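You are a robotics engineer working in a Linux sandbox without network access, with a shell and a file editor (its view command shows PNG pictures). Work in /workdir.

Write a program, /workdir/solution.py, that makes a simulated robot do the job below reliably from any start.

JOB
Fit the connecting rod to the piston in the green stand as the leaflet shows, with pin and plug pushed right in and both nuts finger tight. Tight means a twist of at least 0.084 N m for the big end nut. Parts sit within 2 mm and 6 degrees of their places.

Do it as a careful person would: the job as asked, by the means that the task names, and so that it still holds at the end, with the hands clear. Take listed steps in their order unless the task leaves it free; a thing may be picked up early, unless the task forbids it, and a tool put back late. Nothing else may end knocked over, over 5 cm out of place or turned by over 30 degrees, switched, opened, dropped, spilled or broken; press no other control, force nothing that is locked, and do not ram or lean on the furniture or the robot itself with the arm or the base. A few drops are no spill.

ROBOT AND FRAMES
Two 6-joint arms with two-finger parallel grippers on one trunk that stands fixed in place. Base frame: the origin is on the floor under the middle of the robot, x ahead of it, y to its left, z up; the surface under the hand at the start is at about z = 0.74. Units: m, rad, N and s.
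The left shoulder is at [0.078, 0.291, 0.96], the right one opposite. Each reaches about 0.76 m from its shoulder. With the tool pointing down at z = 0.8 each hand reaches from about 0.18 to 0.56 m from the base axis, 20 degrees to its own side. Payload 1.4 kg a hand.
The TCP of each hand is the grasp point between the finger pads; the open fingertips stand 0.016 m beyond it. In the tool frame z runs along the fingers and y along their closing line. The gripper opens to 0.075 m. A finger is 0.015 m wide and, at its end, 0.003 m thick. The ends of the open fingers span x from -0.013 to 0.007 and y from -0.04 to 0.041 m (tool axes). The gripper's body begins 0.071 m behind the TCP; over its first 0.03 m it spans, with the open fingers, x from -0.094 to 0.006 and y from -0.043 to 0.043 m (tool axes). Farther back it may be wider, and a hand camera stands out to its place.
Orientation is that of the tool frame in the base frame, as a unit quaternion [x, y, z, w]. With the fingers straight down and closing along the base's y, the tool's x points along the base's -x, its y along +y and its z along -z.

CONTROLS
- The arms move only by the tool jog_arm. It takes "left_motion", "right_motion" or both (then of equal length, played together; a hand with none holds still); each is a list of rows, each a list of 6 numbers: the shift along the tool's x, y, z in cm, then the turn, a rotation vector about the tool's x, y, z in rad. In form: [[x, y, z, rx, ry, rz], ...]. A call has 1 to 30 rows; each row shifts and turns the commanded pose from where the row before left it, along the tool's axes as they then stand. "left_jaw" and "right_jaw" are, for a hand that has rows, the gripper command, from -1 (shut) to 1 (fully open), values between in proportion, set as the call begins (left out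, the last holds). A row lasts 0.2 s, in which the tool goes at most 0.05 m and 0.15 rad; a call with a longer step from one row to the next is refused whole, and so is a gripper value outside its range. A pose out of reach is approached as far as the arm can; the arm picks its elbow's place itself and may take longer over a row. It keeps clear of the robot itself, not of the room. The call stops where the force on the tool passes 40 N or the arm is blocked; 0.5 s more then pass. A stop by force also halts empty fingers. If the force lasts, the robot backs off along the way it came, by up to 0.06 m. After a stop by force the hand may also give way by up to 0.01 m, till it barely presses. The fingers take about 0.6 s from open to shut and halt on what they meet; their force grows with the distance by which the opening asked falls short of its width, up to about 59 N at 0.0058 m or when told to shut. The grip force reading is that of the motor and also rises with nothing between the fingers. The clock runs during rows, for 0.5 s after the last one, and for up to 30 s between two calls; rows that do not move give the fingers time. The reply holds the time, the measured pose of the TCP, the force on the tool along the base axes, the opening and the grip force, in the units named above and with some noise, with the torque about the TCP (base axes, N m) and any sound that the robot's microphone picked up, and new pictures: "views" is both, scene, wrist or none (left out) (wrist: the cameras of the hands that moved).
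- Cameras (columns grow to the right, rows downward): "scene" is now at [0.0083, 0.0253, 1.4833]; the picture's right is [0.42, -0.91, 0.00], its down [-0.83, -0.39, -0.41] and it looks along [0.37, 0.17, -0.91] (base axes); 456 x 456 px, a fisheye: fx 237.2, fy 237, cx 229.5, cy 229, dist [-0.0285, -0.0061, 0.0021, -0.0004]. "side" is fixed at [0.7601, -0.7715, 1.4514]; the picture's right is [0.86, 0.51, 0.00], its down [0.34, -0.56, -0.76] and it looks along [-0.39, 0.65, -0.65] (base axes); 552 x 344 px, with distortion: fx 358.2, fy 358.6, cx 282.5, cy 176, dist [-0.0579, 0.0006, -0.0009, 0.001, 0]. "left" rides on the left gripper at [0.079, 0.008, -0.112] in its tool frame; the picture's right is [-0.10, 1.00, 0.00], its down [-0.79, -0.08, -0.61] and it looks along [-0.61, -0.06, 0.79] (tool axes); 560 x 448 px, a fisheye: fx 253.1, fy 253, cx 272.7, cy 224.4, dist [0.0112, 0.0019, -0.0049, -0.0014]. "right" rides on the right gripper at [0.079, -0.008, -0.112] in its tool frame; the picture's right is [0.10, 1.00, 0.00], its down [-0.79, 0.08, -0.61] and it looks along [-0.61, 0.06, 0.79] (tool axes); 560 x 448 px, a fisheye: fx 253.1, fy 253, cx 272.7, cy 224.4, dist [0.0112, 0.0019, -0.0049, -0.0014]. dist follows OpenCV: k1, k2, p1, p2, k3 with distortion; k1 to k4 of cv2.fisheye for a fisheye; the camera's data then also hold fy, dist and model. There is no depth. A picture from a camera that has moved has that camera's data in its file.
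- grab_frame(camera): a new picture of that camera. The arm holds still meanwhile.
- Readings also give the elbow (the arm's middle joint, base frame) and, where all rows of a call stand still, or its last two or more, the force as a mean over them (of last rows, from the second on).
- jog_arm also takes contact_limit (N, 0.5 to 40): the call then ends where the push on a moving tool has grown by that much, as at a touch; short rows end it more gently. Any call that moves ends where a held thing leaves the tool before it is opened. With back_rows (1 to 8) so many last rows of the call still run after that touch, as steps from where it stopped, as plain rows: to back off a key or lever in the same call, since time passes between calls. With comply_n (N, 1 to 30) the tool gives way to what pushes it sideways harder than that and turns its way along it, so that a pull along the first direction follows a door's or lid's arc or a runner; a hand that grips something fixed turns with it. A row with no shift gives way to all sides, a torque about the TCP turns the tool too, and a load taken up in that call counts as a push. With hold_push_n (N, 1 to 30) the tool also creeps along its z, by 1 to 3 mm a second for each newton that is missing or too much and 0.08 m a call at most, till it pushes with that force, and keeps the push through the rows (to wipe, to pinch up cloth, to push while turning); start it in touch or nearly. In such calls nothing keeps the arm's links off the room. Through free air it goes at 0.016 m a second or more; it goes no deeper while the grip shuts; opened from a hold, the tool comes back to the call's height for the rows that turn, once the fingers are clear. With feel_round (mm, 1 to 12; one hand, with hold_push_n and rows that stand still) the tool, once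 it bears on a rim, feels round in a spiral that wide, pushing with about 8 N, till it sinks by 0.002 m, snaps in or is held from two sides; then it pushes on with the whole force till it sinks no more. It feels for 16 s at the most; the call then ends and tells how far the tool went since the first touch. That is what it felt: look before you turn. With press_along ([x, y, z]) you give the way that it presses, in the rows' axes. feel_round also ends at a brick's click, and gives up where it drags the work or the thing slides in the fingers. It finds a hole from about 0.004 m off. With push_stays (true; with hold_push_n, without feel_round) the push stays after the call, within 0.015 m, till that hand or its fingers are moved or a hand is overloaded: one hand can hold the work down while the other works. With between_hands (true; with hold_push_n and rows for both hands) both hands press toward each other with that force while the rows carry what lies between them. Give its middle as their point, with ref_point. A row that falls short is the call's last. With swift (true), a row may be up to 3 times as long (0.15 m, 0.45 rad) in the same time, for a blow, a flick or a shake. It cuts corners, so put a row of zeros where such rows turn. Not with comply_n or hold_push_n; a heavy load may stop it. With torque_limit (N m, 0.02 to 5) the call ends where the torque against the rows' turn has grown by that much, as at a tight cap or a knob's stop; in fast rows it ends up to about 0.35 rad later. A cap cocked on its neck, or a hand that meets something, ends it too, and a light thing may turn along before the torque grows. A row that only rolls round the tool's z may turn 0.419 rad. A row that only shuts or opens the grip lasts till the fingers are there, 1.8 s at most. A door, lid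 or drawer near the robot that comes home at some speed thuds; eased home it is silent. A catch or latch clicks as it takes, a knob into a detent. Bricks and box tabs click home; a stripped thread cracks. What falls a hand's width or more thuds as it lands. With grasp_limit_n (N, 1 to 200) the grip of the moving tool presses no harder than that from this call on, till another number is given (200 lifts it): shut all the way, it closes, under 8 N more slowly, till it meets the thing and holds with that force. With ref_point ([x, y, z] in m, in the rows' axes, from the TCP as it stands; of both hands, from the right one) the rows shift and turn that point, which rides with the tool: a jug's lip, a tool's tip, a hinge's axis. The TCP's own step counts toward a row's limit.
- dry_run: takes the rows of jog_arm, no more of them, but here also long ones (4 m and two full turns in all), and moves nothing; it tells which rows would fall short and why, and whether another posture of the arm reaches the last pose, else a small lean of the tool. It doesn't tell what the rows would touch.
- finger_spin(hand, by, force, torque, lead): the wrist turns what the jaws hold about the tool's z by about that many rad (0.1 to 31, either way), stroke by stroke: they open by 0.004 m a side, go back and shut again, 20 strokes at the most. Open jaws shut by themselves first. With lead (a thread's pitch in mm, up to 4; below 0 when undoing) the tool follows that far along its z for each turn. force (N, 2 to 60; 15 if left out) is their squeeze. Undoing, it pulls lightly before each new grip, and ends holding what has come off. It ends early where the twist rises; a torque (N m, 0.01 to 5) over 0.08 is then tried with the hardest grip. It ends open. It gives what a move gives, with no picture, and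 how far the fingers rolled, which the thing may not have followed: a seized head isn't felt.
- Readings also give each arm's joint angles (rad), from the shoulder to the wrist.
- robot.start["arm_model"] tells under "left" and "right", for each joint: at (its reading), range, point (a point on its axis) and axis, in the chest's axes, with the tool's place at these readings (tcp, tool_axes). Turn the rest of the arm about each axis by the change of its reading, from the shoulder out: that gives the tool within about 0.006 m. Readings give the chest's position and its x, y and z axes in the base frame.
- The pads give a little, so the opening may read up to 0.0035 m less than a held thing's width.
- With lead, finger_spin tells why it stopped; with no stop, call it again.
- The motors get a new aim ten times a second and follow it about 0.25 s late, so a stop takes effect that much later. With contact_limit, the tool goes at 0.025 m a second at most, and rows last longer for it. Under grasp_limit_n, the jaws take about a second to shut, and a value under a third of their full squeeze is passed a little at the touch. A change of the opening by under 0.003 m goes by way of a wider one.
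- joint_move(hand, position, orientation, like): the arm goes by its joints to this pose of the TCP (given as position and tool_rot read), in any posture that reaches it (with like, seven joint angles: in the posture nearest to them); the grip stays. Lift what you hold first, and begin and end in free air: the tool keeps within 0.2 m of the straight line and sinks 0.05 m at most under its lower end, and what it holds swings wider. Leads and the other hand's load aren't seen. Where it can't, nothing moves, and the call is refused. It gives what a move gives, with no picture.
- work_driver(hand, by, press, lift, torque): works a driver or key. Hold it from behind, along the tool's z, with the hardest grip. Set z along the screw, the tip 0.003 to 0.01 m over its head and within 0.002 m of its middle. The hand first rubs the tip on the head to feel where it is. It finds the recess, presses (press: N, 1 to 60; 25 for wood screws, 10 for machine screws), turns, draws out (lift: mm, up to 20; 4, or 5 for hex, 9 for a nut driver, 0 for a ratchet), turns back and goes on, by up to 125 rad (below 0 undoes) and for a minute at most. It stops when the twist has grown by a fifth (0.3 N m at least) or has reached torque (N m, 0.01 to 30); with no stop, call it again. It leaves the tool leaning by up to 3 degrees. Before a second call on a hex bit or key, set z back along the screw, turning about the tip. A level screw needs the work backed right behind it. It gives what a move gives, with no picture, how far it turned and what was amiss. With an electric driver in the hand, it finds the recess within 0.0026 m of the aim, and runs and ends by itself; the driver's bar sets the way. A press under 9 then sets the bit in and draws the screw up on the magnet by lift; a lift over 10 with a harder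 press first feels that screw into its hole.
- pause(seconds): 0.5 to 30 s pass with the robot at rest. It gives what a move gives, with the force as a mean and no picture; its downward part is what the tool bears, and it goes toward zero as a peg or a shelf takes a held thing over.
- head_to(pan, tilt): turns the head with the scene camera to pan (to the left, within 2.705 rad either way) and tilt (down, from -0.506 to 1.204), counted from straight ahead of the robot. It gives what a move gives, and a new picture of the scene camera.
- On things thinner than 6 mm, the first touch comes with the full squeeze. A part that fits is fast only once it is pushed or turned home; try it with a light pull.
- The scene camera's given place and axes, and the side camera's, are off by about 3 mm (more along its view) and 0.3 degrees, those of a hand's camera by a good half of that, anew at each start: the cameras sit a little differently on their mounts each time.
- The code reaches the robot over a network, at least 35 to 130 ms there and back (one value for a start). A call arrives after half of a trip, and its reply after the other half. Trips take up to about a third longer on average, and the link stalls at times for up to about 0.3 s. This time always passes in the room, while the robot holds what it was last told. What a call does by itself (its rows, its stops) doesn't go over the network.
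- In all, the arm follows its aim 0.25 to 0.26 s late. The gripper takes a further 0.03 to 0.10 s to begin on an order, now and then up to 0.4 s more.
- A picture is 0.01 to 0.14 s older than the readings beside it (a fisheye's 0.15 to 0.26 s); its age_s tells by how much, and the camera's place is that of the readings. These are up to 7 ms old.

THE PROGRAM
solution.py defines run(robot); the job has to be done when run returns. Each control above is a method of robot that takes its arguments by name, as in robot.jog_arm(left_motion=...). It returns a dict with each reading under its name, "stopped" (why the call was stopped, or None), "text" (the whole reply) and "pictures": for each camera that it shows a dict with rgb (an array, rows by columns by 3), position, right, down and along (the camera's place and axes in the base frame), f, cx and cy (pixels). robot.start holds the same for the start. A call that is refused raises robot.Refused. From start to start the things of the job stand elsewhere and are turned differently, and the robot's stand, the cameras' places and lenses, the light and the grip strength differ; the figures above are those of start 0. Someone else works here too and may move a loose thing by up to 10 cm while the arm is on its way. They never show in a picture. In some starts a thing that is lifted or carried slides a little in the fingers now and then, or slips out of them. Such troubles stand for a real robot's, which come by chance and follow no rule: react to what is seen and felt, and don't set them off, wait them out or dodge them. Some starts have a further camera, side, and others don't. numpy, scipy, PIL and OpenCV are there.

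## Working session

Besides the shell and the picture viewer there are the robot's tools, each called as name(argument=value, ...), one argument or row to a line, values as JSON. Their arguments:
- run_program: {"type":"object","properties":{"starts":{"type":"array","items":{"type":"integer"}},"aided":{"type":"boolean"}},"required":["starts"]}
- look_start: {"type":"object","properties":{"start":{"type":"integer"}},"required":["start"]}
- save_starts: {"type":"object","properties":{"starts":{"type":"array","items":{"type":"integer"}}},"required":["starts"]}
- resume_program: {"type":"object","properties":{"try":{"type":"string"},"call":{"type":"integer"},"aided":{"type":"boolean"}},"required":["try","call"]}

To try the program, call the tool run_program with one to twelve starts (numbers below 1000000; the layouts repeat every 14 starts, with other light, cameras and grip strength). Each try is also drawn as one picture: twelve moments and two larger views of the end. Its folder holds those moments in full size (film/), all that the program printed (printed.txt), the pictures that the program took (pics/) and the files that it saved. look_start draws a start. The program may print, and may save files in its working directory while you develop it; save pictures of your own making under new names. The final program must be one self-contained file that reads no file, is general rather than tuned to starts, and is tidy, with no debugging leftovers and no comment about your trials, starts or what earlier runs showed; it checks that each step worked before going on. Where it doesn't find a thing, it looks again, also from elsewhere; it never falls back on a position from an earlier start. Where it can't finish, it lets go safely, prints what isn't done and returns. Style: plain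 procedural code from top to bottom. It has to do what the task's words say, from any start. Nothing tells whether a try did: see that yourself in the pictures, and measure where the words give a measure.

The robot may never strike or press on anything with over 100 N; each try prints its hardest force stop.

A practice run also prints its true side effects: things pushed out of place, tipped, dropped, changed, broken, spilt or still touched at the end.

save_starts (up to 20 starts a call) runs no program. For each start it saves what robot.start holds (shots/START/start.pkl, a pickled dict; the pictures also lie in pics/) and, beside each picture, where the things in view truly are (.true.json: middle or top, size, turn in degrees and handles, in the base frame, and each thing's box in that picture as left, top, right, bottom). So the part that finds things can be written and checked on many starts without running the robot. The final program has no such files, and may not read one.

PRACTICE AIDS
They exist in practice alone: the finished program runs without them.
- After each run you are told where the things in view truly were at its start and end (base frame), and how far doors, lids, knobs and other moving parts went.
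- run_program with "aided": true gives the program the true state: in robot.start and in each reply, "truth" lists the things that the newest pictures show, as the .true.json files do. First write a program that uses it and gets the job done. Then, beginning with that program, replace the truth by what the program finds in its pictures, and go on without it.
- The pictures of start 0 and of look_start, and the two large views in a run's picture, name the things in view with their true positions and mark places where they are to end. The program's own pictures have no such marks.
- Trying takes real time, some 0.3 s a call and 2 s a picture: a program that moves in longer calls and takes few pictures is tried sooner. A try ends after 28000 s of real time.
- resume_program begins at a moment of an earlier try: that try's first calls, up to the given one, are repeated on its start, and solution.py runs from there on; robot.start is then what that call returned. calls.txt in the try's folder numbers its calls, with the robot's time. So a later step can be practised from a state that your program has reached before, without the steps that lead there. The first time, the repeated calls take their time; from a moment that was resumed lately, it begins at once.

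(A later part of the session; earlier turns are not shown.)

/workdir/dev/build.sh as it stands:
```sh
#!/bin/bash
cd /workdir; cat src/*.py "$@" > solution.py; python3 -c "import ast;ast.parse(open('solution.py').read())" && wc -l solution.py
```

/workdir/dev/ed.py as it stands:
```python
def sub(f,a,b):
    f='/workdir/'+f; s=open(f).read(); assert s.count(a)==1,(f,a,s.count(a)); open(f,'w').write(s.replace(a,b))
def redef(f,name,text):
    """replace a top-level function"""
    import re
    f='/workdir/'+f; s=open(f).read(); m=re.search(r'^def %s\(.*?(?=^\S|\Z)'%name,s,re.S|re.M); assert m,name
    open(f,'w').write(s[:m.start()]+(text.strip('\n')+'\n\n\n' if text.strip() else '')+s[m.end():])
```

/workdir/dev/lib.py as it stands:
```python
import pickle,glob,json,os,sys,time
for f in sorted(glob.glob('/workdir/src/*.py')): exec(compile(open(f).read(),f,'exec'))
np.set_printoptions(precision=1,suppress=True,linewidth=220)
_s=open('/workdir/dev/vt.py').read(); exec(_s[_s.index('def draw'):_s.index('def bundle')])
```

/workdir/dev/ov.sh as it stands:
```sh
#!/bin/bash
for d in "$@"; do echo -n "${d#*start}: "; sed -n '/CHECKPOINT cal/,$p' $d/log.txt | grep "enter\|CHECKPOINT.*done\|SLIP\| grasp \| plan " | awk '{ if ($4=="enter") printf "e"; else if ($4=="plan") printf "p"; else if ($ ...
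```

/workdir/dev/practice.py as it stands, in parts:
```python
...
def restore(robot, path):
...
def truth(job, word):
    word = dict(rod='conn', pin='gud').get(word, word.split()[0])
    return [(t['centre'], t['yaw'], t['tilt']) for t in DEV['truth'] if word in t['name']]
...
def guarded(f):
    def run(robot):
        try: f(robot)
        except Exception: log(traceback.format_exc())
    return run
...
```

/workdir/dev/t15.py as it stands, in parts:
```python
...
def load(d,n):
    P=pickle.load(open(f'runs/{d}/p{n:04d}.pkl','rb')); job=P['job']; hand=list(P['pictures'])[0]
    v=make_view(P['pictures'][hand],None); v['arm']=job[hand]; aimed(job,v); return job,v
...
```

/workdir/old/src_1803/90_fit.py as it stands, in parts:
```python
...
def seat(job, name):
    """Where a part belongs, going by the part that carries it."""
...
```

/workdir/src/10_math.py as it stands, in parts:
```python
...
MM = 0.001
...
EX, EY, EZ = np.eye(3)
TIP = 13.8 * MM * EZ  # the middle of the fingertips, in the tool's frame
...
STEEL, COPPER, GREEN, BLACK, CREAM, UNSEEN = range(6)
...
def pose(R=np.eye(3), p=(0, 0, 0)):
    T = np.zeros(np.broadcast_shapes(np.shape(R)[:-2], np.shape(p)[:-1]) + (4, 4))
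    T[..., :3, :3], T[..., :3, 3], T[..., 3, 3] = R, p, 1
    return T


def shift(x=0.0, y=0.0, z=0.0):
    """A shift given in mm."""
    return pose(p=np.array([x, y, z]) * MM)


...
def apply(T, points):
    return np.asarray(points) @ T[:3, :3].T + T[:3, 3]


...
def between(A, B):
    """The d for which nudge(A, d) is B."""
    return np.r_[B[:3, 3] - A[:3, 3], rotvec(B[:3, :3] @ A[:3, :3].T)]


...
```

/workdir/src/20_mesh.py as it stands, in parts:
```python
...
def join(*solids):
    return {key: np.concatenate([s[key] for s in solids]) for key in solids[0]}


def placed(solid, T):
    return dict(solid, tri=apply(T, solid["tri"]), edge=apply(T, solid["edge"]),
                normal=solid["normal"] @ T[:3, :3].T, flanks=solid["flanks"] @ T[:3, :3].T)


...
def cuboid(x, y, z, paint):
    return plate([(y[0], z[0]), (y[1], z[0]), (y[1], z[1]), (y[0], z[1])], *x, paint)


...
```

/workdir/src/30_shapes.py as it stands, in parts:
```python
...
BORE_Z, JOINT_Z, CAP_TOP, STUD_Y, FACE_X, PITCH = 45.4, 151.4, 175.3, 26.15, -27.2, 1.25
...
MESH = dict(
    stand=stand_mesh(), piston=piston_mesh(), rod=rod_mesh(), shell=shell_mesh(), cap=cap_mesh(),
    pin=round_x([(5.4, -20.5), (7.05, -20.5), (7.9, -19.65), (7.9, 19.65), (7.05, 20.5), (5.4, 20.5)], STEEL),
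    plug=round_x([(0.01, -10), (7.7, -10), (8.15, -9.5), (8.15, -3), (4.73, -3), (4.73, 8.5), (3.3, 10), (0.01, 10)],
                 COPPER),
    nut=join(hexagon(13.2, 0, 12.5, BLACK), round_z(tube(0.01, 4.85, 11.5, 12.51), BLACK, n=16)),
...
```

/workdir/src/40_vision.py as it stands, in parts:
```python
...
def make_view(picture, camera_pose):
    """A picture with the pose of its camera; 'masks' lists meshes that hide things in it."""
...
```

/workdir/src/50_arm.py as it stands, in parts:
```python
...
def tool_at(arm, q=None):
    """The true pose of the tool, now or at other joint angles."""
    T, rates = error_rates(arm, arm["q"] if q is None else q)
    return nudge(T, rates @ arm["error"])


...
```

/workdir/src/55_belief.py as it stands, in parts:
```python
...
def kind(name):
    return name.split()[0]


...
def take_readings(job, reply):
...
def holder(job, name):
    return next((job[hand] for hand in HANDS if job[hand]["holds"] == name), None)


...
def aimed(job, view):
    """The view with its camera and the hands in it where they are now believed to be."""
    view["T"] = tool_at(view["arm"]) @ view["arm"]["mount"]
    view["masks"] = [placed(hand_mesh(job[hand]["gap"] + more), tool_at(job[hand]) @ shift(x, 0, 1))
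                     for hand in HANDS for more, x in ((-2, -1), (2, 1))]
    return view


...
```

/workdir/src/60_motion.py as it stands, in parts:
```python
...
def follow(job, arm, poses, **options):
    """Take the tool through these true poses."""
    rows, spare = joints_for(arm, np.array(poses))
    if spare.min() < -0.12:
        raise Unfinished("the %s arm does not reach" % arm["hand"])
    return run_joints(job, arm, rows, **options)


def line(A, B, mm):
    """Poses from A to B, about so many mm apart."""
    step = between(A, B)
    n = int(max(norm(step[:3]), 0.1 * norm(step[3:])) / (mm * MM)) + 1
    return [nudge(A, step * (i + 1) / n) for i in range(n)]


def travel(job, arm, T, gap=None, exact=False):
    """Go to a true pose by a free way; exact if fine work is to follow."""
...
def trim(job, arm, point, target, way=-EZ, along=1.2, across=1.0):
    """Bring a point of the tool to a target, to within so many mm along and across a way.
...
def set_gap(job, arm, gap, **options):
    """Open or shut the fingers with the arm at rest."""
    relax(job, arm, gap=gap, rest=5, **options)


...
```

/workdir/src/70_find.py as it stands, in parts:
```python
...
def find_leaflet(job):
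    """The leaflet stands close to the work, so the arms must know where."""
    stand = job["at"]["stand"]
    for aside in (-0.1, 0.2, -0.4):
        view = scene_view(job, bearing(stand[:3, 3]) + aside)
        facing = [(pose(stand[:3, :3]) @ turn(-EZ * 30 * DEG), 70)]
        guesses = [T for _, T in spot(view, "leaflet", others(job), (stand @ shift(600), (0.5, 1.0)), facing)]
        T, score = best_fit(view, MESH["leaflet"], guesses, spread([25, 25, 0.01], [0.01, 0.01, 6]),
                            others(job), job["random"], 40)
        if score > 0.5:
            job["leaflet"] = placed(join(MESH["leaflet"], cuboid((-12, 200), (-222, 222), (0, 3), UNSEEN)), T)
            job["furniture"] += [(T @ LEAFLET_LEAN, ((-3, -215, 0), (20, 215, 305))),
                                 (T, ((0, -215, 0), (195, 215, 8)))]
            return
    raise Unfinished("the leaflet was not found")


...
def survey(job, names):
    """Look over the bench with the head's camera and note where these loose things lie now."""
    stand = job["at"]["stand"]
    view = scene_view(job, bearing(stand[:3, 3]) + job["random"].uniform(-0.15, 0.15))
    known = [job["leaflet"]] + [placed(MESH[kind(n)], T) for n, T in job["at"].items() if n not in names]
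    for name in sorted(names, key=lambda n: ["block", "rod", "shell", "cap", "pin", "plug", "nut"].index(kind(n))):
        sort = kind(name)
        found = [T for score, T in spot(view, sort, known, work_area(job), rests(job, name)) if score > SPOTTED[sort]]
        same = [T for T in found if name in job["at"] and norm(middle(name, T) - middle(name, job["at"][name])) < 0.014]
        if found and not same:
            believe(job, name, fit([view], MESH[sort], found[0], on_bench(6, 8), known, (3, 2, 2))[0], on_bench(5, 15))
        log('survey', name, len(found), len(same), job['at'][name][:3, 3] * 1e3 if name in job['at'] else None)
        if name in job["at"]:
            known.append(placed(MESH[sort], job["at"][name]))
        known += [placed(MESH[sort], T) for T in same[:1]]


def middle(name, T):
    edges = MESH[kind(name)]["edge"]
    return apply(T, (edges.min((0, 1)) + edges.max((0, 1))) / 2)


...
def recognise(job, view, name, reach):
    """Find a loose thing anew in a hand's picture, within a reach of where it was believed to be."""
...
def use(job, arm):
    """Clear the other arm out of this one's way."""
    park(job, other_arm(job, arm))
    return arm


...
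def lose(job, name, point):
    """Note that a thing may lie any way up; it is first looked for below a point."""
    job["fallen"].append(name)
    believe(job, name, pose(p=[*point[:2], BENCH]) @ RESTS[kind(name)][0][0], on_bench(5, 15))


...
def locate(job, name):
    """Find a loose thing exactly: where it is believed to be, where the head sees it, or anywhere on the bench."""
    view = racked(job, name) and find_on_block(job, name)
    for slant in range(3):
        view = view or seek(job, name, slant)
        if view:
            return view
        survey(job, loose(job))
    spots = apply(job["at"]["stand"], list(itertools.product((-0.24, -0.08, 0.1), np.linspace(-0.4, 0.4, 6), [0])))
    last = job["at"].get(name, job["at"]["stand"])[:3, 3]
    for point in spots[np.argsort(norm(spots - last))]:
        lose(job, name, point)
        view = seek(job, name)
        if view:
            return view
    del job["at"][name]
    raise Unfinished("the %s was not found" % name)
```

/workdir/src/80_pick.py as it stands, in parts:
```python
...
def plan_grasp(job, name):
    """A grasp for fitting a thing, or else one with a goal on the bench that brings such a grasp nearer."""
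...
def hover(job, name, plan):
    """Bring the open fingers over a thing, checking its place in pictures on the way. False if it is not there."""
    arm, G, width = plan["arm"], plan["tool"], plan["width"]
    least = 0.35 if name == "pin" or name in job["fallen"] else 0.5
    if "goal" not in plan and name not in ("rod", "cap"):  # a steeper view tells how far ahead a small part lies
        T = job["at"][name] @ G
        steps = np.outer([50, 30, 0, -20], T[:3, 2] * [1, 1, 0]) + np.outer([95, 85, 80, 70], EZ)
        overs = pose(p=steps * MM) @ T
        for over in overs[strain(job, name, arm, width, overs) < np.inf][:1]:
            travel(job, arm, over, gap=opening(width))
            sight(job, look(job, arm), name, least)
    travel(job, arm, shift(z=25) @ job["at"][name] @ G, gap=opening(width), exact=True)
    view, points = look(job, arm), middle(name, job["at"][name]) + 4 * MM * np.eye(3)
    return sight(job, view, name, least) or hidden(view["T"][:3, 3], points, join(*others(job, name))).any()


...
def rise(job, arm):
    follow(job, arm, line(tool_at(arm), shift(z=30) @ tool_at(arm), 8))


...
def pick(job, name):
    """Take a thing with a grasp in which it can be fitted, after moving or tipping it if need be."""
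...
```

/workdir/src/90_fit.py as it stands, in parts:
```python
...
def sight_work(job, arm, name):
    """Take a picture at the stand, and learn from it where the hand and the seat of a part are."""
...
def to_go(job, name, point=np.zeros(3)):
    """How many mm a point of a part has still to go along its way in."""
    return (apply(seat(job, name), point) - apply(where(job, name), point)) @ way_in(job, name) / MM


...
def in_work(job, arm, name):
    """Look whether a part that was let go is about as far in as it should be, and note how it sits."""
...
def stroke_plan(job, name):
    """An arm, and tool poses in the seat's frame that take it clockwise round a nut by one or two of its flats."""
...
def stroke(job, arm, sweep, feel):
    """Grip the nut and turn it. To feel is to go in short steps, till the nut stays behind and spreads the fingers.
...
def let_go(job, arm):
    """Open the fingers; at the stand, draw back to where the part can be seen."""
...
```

```bash
cd /workdir && python3 - <<'E'
exec(open('dev/ed.py').read())
sub('src/70_find.py','cuboid((-12, 200)','cuboid((-4, 200)')
sub('src/70_find.py','(-0.24, -0.08, 0.1)','(-0.23, -0.09, 0.05)')
sub('src/70_find.py','''    for name in sorted(names, key=lambda n: ["block", "rod", "shell", "cap", "pin", "plug", "nut"].index(kind(n))):
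''','''    plainest_first = ["block", "rod", "shell", "cap", "pin", "plug", "nut"]
    for name in sorted(names, key=lambda n: (plainest_first.index(kind(n)), n in job["fallen"])):
''')
E
cat > dev/t20.py <<'E'
exec(open('/workdir/dev/lib.py').read())
log=print
def leaf(job,m):
    T=job['furniture'][-1][0]
    job["leaflet"] = placed(join(MESH["leaflet"], cuboid((-m, 200), (-222, 222), (0, 3), UNSEEN)), T)
for n in (719,726):
    P=pickle.load(open('runs/045_start160/p%04d.pkl'%n,'rb')); job=P['job']; hand=list(P['pictures'])[0]; leaf(job,4)
    p=apply(job['at']['stand'],[0.082,-0.457,0.006])
    v=make_view(P['pictures'][hand],None); v['arm']=job[hand]; aimed(job,v)
    lose(job,'nut 2',p+[-0.05,-0.03,0])
    r=recognise(job,v,'nut 2',0.16); print(n,r,(middle('nut',job['at']['nut 2'])-p)*1e3, job['at']['nut 2'][:3,:3])
    try: plan=plan_grasp(job,'nut 2'); print(job['at']['nut 2']@plan['tool'],plan['goal'])
    except Unfinished as e: print(e)
E
python3 dev/t20.py
```

```text
recognise nut 2 1 0.8499952
719 True [ 3.3 -1.5  0.6] [[-0.6  0.   0.8]
 [ 0.8 -0.   0.6]
 [ 0.   1.   0. ]]
plan nut 2 right 2.0 [-0.7 -0.7 -0.1  0.4] 1.1935317846609625
[[-0.4 -0.6  0.7  0.6]
 [-0.6  0.7  0.3 -0.5]
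 [-0.7 -0.3 -0.6  0.8]
 [ 0.   0.   0.   1. ]] [[-0.7 -0.7 -0.1  0.4]
 [-0.5  0.6 -0.6 -0.3]
 [ 0.5 -0.3 -0.8  0.8]
 [ 0.   0.   0.   1. ]]
recognise nut 2 1 0.815626
726 True [ 1.7 -3.1  0.6] [[-0.6  0.   0.8]
 [ 0.8  0.   0.6]
 [ 0.   1.  -0. ]]
plan nut 2 right 1.8 [-0.7 -0.8 -0.1  0.4] 1.0216374629535854
[[-0.4 -0.6  0.7  0.6]
 [-0.6  0.7  0.3 -0.5]
 [-0.7 -0.3 -0.6  0.8]
 [ 0.   0.   0.   1. ]] [[-0.7 -0.8 -0.1  0.4]
 [-0.6  0.6 -0.6 -0.3]
 [ 0.5 -0.3 -0.8  0.8]
 [ 0.   0.   0.   1. ]]
```

```bash
cd /workdir && python3 - <<'E'
exec(open('dev/ed.py').read())
redef('src/90_fit.py','turn_down','''def straddle(job, arm, name, strokes):
    """Bring the open fingers down over a nut, and round it to where a stroke begins."""
    half = len(strokes) // 2
    travel(job, use(job, arm), seat(job, name) @ shift(z=22) @ strokes[half], gap=28, exact=True)
    sight_work(job, arm, name)
    follow(job, arm, line(tool_at(arm), seat(job, name) @ strokes[half], 4) + list(seat(job, name) @ strokes[half::-1]))


def turn_down(job, name, mm):
    """Turn a nut down its stud, stroke by stroke, till it is so many mm above the cap. True if it is tight on the cap.

    To spread the fingers it has to resist with twice the twist that counts as tight."""
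    arm, strokes = stroke_plan(job, name)
    half, lead, missed, by_corners, tight = len(strokes) // 2, np.zeros(3), 0, False, False
    straddle(job, arm, name, strokes)
    for n in range(800 // len(strokes)):
        unseen = (n % 4 == 0 or tight or missed) and not in_work(job, arm, name)
        gone = missed > (1 if unseen else 3)
        if tight or gone or to_go(job, name) < mm:
            break
        sweep = seat(job, name) @ (strokes[:-4] if by_corners else strokes)  # a shorter stroke brings the flats round
        trim(job, arm, TIP, apply(sweep[0], TIP), sweep[0][:3, 1], 4, 3)
        sweep, tight = stroke(job, arm, sweep, to_go(job, name) < 1.7 or missed)
        missed, by_corners = (missed + 1) * (arm["gap"] < 9), arm["gap"] > 13.5 and not by_corners
        if missed:
            set_gap(job, arm, 28)
            rise(job, arm)
            straddle(job, arm, name, strokes)
            continue
        job["at"][name] = shift(z=-PITCH * (len(sweep) - 1) / 48) @ job["at"][name]
        follow(job, arm, pose(p=np.linspace(0, lead, len(sweep))) @ sweep[::-1], gap=28, wait=1)
        lead = np.clip(lead + 0.7 * (apply(sweep[0], TIP) - apply(tool_at(arm), TIP)), -8 * MM, 8 * MM)
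        log('  back', between(sweep[0], tool_at(arm)) * 1e3, lead * 1e3)
    follow(job, arm, seat(job, name) @ pose(p=np.linspace(0, 25 * MM * EZ, half)) @ strokes[:half])
    if gone:
        lose(job, name, apply(job["at"]["stand"], -0.06 * EX))
    return tight and to_go(job, name) < 1.6
''')
E
cat dev/x12.py; grep CHECKPOINT runs/045_start160/log.txt | tail -5; for d in runs/045_start*; do dev/ov.sh $d; done; sed -n 446,500p runs/045_start160/log.txt | cut -c1-200
```

```text
def W(job, arm, tag):
    job['robot'].grab_frame(camera=arm['hand']); log('WATCH', tag, truth(job, 'plug'), truth(job, 'pin'), arm['gap'], apply(inv(job['at']['stand']) @ tool_at(arm), TIP) * 1e3)
def run(robot):
    job = restore(robot, '041_start131/ck_173.pkl')
    arm = holder(job, 'plug')
    log(insert(job, arm))
    W(job, arm, 'in')
    for f in (12, 5, 2):
        send(job, arm, [], gap=0, rest=5, grasp_limit_n=f); W(job, arm, f)
    arm['holds'] = None
    send(job, arm, [], gap=21, rest=4); W(job, arm, 'open')
    relax(job, arm); W(job, arm, 'relax')
run = guarded(run)
[325 643s 926s] CHECKPOINT nut 1
[499 1063s 1474s] CHECKPOINT nut 1
[679 1499s 2281s] CHECKPOINT nut 1done
[704 1544s 2330s] CHECKPOINT plugin
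[704 1544s 2330s] CHECKPOINT plugdone
153: GGee rod(112) Ge pin(166) Gee plug(219) Ge shell(248) Ge cap(281) Ge nut1(433)  plug(453) Ge nut2(605)  plug(623) 
154: GGee rod(113) pGe pin(180) Gee plug(238) Ge shell(269) Ge cap(326) Gee nut1(495)  plug(519) G!GpGGe nut2(850)  plug(868) 
155: GGee rod(103) Ge pin(155) pGeeee plug(259) Ge shell(290) Ge cap(322) Ge nut1(474)  plug(493) GGee nut2(691)  plug(710) 
156: GGee rod(105) Ge pin(167) Gee plug(234) GGe shell(286) Ge cap(318) Ge nut1(441)  plug(462) Ge nut2(596)  plug(614) 
157: GGee rod(124) Ge pin(181) Gee plug(240) Ge shell(269) Ge cap(303) Ge nut1(441)  plug(456) Ge nut2(588)  plug(605) 
158: G!Gee rod(118) Ge pin(163) Gee plug(207) Ge shell(237) GGe cap(295) pppGe nut1(474)  plug(491) GGee nut2(678)  plug(694) 
159: GGee rod(102) Ge pin(142) Gee plug(206) Ge shell(235) Ge cap(273) Ge nut1(488)  plug(506) Ge nut2(773)  plug(791) 
160: p!GGee rod(120) Ge pin(180) Gee plug(241) Ge shell(268) Ge cap(305) G!Geeeeee nut1(679)  plug(704) 
161: GGee rod(106) Ge pin(165) Gee plug(223) Ge shell(251) Ge cap(289) Ge nut1(434)  plug(455) GGe nut2(692)  plug(708) 
162: GGee rod(112) Ge pin(171) Geee plug(252) GGe shell(300) Ge cap(328) Ge nut1(478)  plug(498) GGe nut2(674)  plug(695) 
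163: GGee rod(105) GGe pin(180) Gee plug(239) Ge shell(270) Ge cap(308) Ge nut1(448)  plug(465) Ge nut2(599)  plug(617) 
164: Gee rod(88) Ge pin(146) Gee plug(213) Ge shell(244) GGe cap(299) Ge nut1(521)  plug(537) Ge nut2(735)  plug(753) 
[499 1063s 1474s] CHECKPOINT nut 1
[502 1069s 1485s]   fit ['stand'] 0.77 [ 1.2 -1.6  0.4 -0.3 -1.1 -2.3]
[502 1069s 1485s]   fit ['nut'] 0.63 [ 0.1  0.1 -0.2 -6.9 14.8 -0.4]
[504 1072s 1491s]   fit ['stand'] 0.81 [-0.5  0.6 -0.1  0.2  0.2  1.8]
[504 1072s 1491s]   fit ['nut'] 0.61 [ 0.   0.   0.  -0.4  1.5 -0.2]
[504 1072s 1491s] near [ 1.   0.1 28.8] [ 0.1 -0.5  0. ] lag [-0.5  2.1 -5.   2.9 -1.6  2.6]
[505 1073s 1492s]   trim True 1 [ 0.5  0.6 -1.3]
[506 1074s 1495s] enter 0 0 [-0.3  0.1 18.1]
[507 1076s 1499s]   work 0.5 0 [2.1 2.1 7.3]
[508 1078s 1503s]   work 1.5 0 [3.4 2.8 7.2]
[510 1080s 1509s]   fit ['stand'] 0.80 [-0.4  0.9  0.1  1.3  0.1  1.1]
[510 1080s 1509s]   fit ['nut'] 0.61 [ 0.1  0.  -0.1 -1.1  2.9 -0.5]
[514 1084s 1517s]   trim True 4 [0.2 0.1 1.5]
[515 1086s 1520s] enter -2 0 [-2.1 -0.5 17.8]
[516 1088s 1524s]   work 0.5 0 [4.8 2.6 6.9]
[517 1090s 1529s]   work 1.5 0 [5.1 3.  7. ]
[519 1091s 1534s]   fit ['stand'] 0.79 [ 0.1  0.1 -0.1  0.3 -0.2 -0.4]
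[519 1091s 1534s]   fit ['nut'] 0.61 [ 0.1  0.  -0.1 -3.6  6.2  0.3]
[520 1092s 1536s]   trim True 1 [ 0.6 -0.6 -1.4]
[521 1094s 1539s] enter 2 0 [ 1.5 -0.8 18.2]
[522 1096s 1543s]   work 0.5 0 [4.5 1.6 5. ]
[523 1098s 1547s]   work 0.5 0 [ 5.3  1.6 -1.9]
[525 1100s 1553s]   fit ['stand'] 0.79 [ 0.1  0.3  0.2  0.8 -0.7 -0.1]
[525 1100s 1553s]   fit ['nut'] 0.62 [ 0.1  0.  -0.   0.2  0.4  0.2]
[526 1101s 1555s]   trim True 1 [ 0.3  0.2 -1.6]
[527 1103s 1558s] enter 0 2 [-0.8  2.  17.9]
[528 1104s 1561s]   work 0.5 0 [4.9 2.8 7. ]
[529 1106s 1565s]   work 1.5 0 [ 5.4  3.4 -0.6]
[531 1108s 1571s]   fit ['stand'] 0.78 [ 0.  -0.4  0.1  0.2 -0.  -0.6]
[531 1108s 1571s]   fit ['nut'] 0.62 [ 0.1  0.1 -0.   1.8 -1.3  0.5]
[533 1111s 1574s]   trim True 2 [-0.4 -0.4 -1.6]
[534 1112s 1577s] enter 0 -2 [-1.4 -2.1 17.8]
[535 1114s 1580s]   work 0.5 0 [0.3 0.2 6.7]
[536 1116s 1585s]   work 1.5 0 [3.  1.6 6.9]
[538 1118s 1591s]   fit ['stand'] 0.79 [ 0.6 -0.4  0.3  0.9 -0.6 -0.9]
[538 1118s 1591s]   fit ['nut'] 0.61 [ 0.1  0.1  0.  -0.7  1.9  0.9]
[540 1120s 1595s]   trim True 2 [-0.3  0.7 -2.1]
[541 1122s 1598s] enter -3.5 0 [-5.1  1.4  8.9]
[544 1127s 1604s] strokes left 120 62 0.2871628816190316
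[544 1127s 1604s] strokes left 120 68 0.4190203861259483
[544 1127s 1604s] strokes left 60 50 0.7645863583950778
[544 1127s 1604s] strokes left 60 56 0.9388879436493143
[544 1127s 1604s] strokes left 60 62 0.9478480968667554
[544 1127s 1604s] strokes left 60 68 0.9006691173688526
[544 1127s 1604s] strokes right 120 68 0.16180656159165396
[544 1127s 1604s] strokes right 60 50 0.5838088971610247
[544 1127s 1604s] strokes right 60 56 0.7880453058540267
[544 1127s 1604s] strokes right 60 62 0.9203112267404024
[544 1127s 1604s] strokes right 60 68 0.869484246127116
[548 1140s 1618s]   fit ['stand'] 0.77 [-0.6 -1.1 -0.1 -0.7  0.4 -2. ]
[550 1145s 1625s]   fit ['stand'] 0.73 [-1.   0.4 -0.5  2.2  2.  -0.4]
[550 1145s 1626s]   fit ['nut'] 0.80 [   0.1   -0.6   -0.6    0.1   -9.  -509.8]
[550 1145s 1626s] in_work nut 1 True [ 0.2 -0.4  7.6] [  0.   -0.5 -29.2] [([0.652, -0.457, 0.746], 128.0, 90), ([0.57, 0.026, 0.929], 123.0, 0)]
[551 1147s 1627s]   trim True 1 [-1.3 -1.7  0.5]
[552 1153s 1642s]   stroke [12.6] [ 0.1  2.4  0.9  5.3 10.6  7.4]
```

```bash
cd /workdir && awk -F'[][ ]' '$2>=295 && $2<=350' runs/045_start158/log.txt | cut -c1-200; echo; awk -F'[][ ]' '$2>=155 && $2<=259' runs/045_start155/log.txt | cut -c1-200 | grep -v "trim True"
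```

```text
[295 559s 837s]   fit ['stand'] 0.69 [ 0.2 -1.   0.4 -0.5 -0.8 -1.3]
[295 559s 837s]   fit ['cap'] 0.61 [-0.8 -0.3  0.5  1.6 -1.5  3.7]
[295 559s 837s]   fit ['cap'] 0.61 [-0.8 -0.3  0.5  2.9 -1.6  5.8]
[295 559s 837s] in_work cap True [-0.1  0.3  0.2] [ 0.1 -0.1  0.2] [([0.544, 0.262, 0.903], -45.0, 0)]
[295 559s 837s] CHECKPOINT capin
[295 559s 837s] CHECKPOINT capdone
[298 568s 847s] recognise nut 1 1 0.73604876
[298 568s 847s]   fit ['nut'] 0.63 [  0.3  -0.1  -0.2   0.2  -0.  -12. ]
[298 568s 847s] plan nut 1 left 0.8 None 0.8104464178903639
[300 574s 854s]   fit ['nut'] 0.21 [ 0.3 -0.  -0.   0.  -0.3 -2.1]
[300 574s 854s]   fit ['nut'] 0.49 [ 0.6  3.9  0.5  1.5 -0.5  7.8]
[303 577s 859s]   fit ['nut'] 0.14 [ 0.2  0.1  0.1 -0.1 -0.2  2.2]
[303 577s 859s]   fit ['nut'] 0.51 [ 0.8  4.9  0.7  1.3 -0.5  7.8]
[305 580s 865s] recognise nut 1 1 0.83164465
[305 580s 865s]   fit ['nut'] 0.74 [-0.5  0.3  0.4 -0.2 -0.2 -5.4]
[305 580s 865s] plan nut 1 left 0.9 None 0.8741671842128019
[307 586s 872s]   fit ['nut'] 0.13 [-0.  -0.1  0.  -0.1  0.  -0.7]
[307 586s 872s]   fit ['nut'] 0.52 [-4.5  0.7 -1.7  0.4  1.5 -9.1]
[310 589s 879s]   fit ['nut'] 0.30 [ -0.3  -0.8  -0.4  -0.2   0.8 -17.9]
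[310 589s 879s]   fit ['nut'] 0.53 [ -3.2   0.9  -1.1   0.3  -0.3 -10.5]
[312 592s 886s] recognise nut 1 1 0.8112388
[312 592s 886s]   fit ['nut'] 0.70 [ 0.4 -0.3 -0.3 -0.  -0.   1.8]
[312 592s 886s] plan nut 1 left 0.9 None 0.874278657485518
[314 598s 895s]   fit ['nut'] 0.55 [-0.5  1.3  0.7  0.5 -1.1 26.7]
[314 598s 895s]   fit ['nut'] 0.54 [-0.   1.4  0.3 -0.2 -0.1 12.4]
[317 602s 901s]   fit ['nut'] 0.47 [ 0.3  0.2 -0.1 -0.3  0.1 -2.2]
[317 602s 901s]   fit ['nut'] 0.53 [-1.5  1.5  0.6  0.1 -0.  -5.6]
[319 606s 907s] recognise nut 1 1 0.858315
[319 606s 907s]   fit ['nut'] 0.77 [  0.4   0.   -0.4   0.1   0.  -14.2]
[319 606s 907s] plan nut 1 left 1.5 None 1.5189670342365533
[321 611s 913s]   fit ['nut'] 0.53 [ -0.2  -0.1   0.1  -0.2  -0.  -12. ]
[321 611s 914s]   fit ['nut'] 0.54 [ -0.4  -0.    0.2  -0.1   0.  -12.2]
[324 614s 919s]   fit ['nut'] 0.56 [-0.4 -0.3  0.   0.1  0.  -4.8]
[324 614s 919s]   fit ['nut'] 0.58 [-2.5  0.8  1.1  0.5 -0.4  2.2]
[334 626s 930s]   trim False 9 [ 0.   0.2 -0.9]
[344 636s 940s]   trim False 9 [-0.9 -0.2 -2.6]
[345 639s 942s]   shut 12.200000000000001 [ 1.6 -0.7  1. ]
[346 642s 946s] grasp nut 1 left 12.200000000000001 [-1.6  0.  -1.   0.   0.   0. ]
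[347 642s 949s]   fit ['nut'] 0.67 [ 0.5 -0.1  0.6  1.1 -4.9 -5. ]
[347 642s 949s] CHECKPOINT nut 1
[350 649s 960s]   fit ['stand'] 0.74 [-0.8 -1.9 -0.5 -0.8  1.6 -3.4]
[350 649s 960s]   fit ['nut'] 0.67 [ 0.2 -0.  -0.   3.1 -7.1 -0.3]

[155 314s 461s] CHECKPOINT pindone
[157 320s 471s]   fit ['block'] 0.65 [ 3.2 29.7  2.7  0.  -0.  77.4]
[157 320s 471s]   fit ['block'] 0.55 [  2.5   5.1   2.7   0.   -0.  -27.7]
[157 320s 471s]   fit ['block'] 0.55 [   2.5    5.1    2.7    0.    -0.  -132.4]
[157 320s 473s] recognise block 1 0.62805355
[157 320s 473s]   fit ['block'] 0.66 [-0.1  0.2  2.6  1.5 -0.9  0.1]
[157 320s 473s]   fit ['plug'] 0.44 [1.3 5.  0.4 1.5 0.2 0.4]
[157 320s 473s]   fit ['plug'] 0.58 [1.1 9.  0.1 2.6 0.1 5.5]
[157 320s 473s] plan plug right 0.4 None 0.429361295775925
[159 328s 481s]   fit ['plug'] 0.40 [ 0.8  1.  -0.1  1.1 -1.2 -3.7]
[159 328s 481s]   fit ['plug'] 0.79 [ 4.1  7.3 -2.2  3.3  0.6 -3.5]
[162 332s 485s]   fit ['plug'] 0.37 [ 0.6  0.   0.5  0.1 -0.3  0.4]
[162 332s 485s]   fit ['plug'] 0.80 [ 1.7  5.8  0.6  0.9 -0.1 -0.6]
[164 338s 495s] recognise block 1 0.97076714
[164 338s 495s]   fit ['block'] 0.89 [ 0.  -0.3  3.5  0.  -0.   0. ]
[164 338s 495s]   fit ['plug'] 0.72 [ 0.6  0.1 -0.4  0.1 -0.3  1. ]
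[164 338s 495s] plan plug right 0.4 None 0.4235596902314154
[166 346s 504s]   fit ['plug'] 0.77 [ 0.4 -1.5 -2.2 -1.8  1.6 -4.9]
[169 349s 509s]   fit ['plug'] 0.82 [-0.5  0.1  0.5  0.1 -0.2 -0.1]
[176 359s 520s]   shut 18.599999999999998 [-3.6  2.   2.3]
[181 366s 527s]   shut 14.6 [-0.6 -0.3 -0.9]
[182 369s 530s] grasp plug right 14.6 [0.6 0.  0.9 0.  0.  0. ]
[183 369s 532s]   fit ['plug'] 0.76 [ 0.3 -0.1  1.7 -0.3 -5.8 -1.7]
[183 369s 532s] CHECKPOINT plug
[186 373s 539s]   fit ['stand'] 0.79 [-1.1  1.8  0.1 -0.2 -0.3  3.8]
[186 373s 539s]   fit ['piston'] 0.76 [-0.2  0.   0.1 -0.  -0.1  0.2]
[186 373s 539s]   fit ['plug'] 0.74 [-0.2  0.1 -0.2 -1.9  4.   2.7]
[188 376s 546s]   fit ['stand'] 0.77 [ 0.1 -0.6 -0.1 -0.9 -0.8 -1.4]
[188 376s 546s]   fit ['piston'] 0.76 [-0.6 -0.   0.3  0.1  0.2 -0.7]
[188 376s 546s]   fit ['plug'] 0.59 [ 0.1  0.   0.2  0.  -1.4 -0.1]
[188 376s 546s] near [-26.4   1.3  -6.7] [-0.5  1.1  0.8] lag [ -1.6 -16.1   0.4 -13.    9.9   3.2]
[199 387s 559s] enter 0 0 [-16.3   0.3   0.6]
[200 388s 561s]   work 0.5 0 [1.4 1.8 3.1]
[207 395s 569s] enter 0 0 [-9.3 -0.3 -0.6]
[208 397s 572s]   work 0.5 0 [-1.4  2.4  1.9]
[209 398s 575s]   work 1.5 0 [-1.5  2.5  1.8]
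[210 402s 580s]   work 1.5 0.7 [-1.4  2.8  1.8]
[212 404s 586s]   fit ['stand'] 0.76 [-0.4  1.1  0.3 -0.2 -1.1  1.6]
[212 404s 586s]   fit ['piston'] 0.79 [ 1.1  0.1 -0.4 -0.1 -0.1  0. ]
[212 404s 586s]   fit ['plug'] 0.47 [-0.2  0.  -0.8 -0.2  7.1  0.8]
[222 414s 598s] enter -2 0 [-10.7  -0.2  -2.1]
[223 416s 600s]   work 0.5 0 [-1.5  2.5  2.2]
[224 417s 603s]   work 0.5 0 [-1.6  2.7  2.3]
[225 419s 605s]   work 1.5 0 [-1.5  2.4  2.1]
[226 422s 611s]   work 1.5 0.7 [-1.6  2.6  1.9]
[228 424s 616s]   fit ['stand'] 0.77 [ 1.4 -1.9  0.4 -0.7 -2.1 -4.7]
[228 424s 616s]   fit ['piston'] 0.76 [ 0.7 -0.  -0.2  0.2 -0.3 -1.6]
[228 424s 617s]   fit ['plug'] 0.82 [ 0.1  0.   0.7 -0.2 -9.  -0. ]
[237 433s 629s] enter 2 0 [-9.1 -0.5  1.4]
[238 434s 631s]   work 0.5 0 [-1.7  0.9  0.8]
[239 436s 633s]   work 1.5 0 [-1.8  0.7  0.5]
[240 439s 639s]   work 1.5 0.7 [-0.8 -0.1  0.1]
[241 441s 642s]   work 1 0 [-1.9  0.3  0.9]
[242 443s 645s]   work 1 0 [-1.8  0.4  1.1]
[243 444s 648s]   work 3 0 [-1.6  0.5  1.2]
[244 447s 653s]   work 3 0.7 [-1.4  0.4  1.4]
[254 461s 671s]   work 1 0 [-2.2  0.4  0.1]
[255 463s 674s]   work 4 0 [-2.1  0.3 -0. ]
[256 466s 681s]   work 8 0.7 [-1.5 -0.4  0.6]
[259 474s 692s]   fit ['stand'] 0.81 [ 1.5 -1.9  0.3 -0.5 -1.  -3.1]
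[259 474s 692s]   fit ['piston'] 0.68 [ 0.8  0.3 -0.2 -0.2 -0.5 -1.2]
[259 474s 692s]   fit ['plug'] 0.91 [0.9 0.  0.  0.3 2.  2.1]
[259 474s 692s] in_work plug True [ 0.7 -0.   0. ] [0.  0.1 0.2] [([0.551, 0.001, 0.786], -91.0, 88)]
[259 474s 692s]   copper 0.710639
[259 474s 692s] CHECKPOINT plugin
[259 474s 692s] CHECKPOINT plugdone
```

```bash
cd /workdir && python3 dev/pv.py 045_start158 300 303 307 310 321 324 names=nut_1 zoom=nut_1 m=40 size=400x400 cols=3
```

```text
(no output)
```

View /workdir/v/a.png

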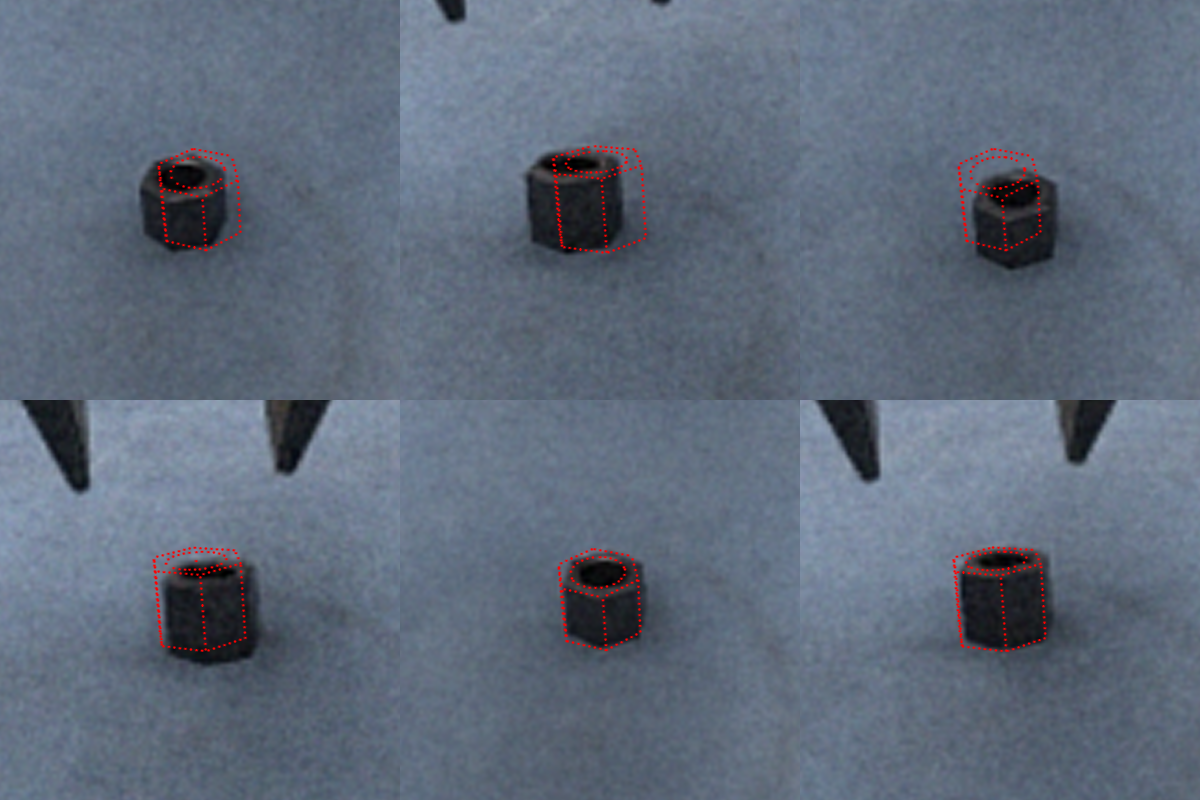

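```bash
cd /workdir && python3 - <<'E'
exec(open('dev/ed.py').read())
sub('src/80_pick.py','''least = 0.35 if name == "pin" or name in job["fallen"] else 0.5''','''least = 0.35 if name in job["fallen"] else dict(pin=0.35, nut=0.42).get(kind(name), 0.5)''')
E
cat > dev/x13.py <<'E'
def run(robot):
    job = restore(robot, '045_start160/ck_325.pkl')
    T=job['furniture'][-1][0]
    job["leaflet"] = placed(join(MESH["leaflet"], cuboid((-4, 200), (-222, 222), (0, 3), UNSEEN)), T)
    arm = holder(job, 'nut 1')
    take_readings(job, robot.start); arm['command'] = arm['read']
    let_go(job, arm)
    pick(job, 'nut 1')
    log('picked', truth(job, 'nut'))
run = guarded(run)
E
dev/build.sh dev/practice.py dev/x13.py; sed -n 322,332p runs/045_start160/calls.txt | cut -c1-150
```

```text
2157 solution.py
322 637.7 s jog_arm
323 640.1 s jog_arm
324 643.0 s jog_arm
325 643.1 s grab_frame
326 646.5 s jog_arm
327 647.3 s joint_move
328 648.3 s jog_arm
329 650.3 s jog_arm
330 656.3 s jog_arm
331 657.4 s head_to
332 657.6 s grab_frame
```

resume_program(
  try="045_start160",
  call=327,
  aided=true,
)

```text
start 160: the program ran to its end; ended at 764 s after 58 calls; force stops 0; side effects: cr nut1 is still touched; picture: runs/046_start160/film.png
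truly, at the start (base frame, m): connecting rod middle [0.565, 0.215, 0.749], turned -83.0 degrees; gudgeon pin middle [0.475, -0.112, 0.758], turned -64.0 degrees; pin plug middle [0.496, -0.152, 0.758], turned -64.0 degrees; bearing shell middle [0.515, -0.25, 0.75], turned 51.0 degrees; rod cap middle [0.469, 0.036, 0.752], turned 44.0 degrees; big end nut middle [0.58, -0.169, 0.746], turned -106.0 degrees; big end nut middle [0.629, -0.317, 0.746], turned 149.0 degrees; engine piston middle [0.57, 0.0, 0.781], turned -90.0 degrees; pin block middle [0.497, -0.156, 0.747], turned -64.0 degrees
truly, at the end (base frame, m): connecting rod middle [0.57, 0.0, 0.852], turned 89.0 degrees; gudgeon pin middle [0.571, 0.0, 0.786], turned -92.0 degrees; pin plug middle [0.551, 0.0, 0.786], turned -92.0 degrees; bearing shell middle [0.57, 0.0, 0.881], turned 89.0 degrees; rod cap middle [0.57, 0.0, 0.903], turned 89.0 degrees; big end nut middle [0.658, -0.461, 0.747], turned 133.0 degrees; big end nut middle [0.632, -0.316, 0.78], turned 149.0 degrees; leaflet middle [0.76, -0.319, 0.873], turned -88.0 degrees; pin block middle [0.498, -0.156, 0.747], turned -64.0 degrees; engine piston middle [0.57, 0.0, 0.781], turned -92.0 degrees
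```

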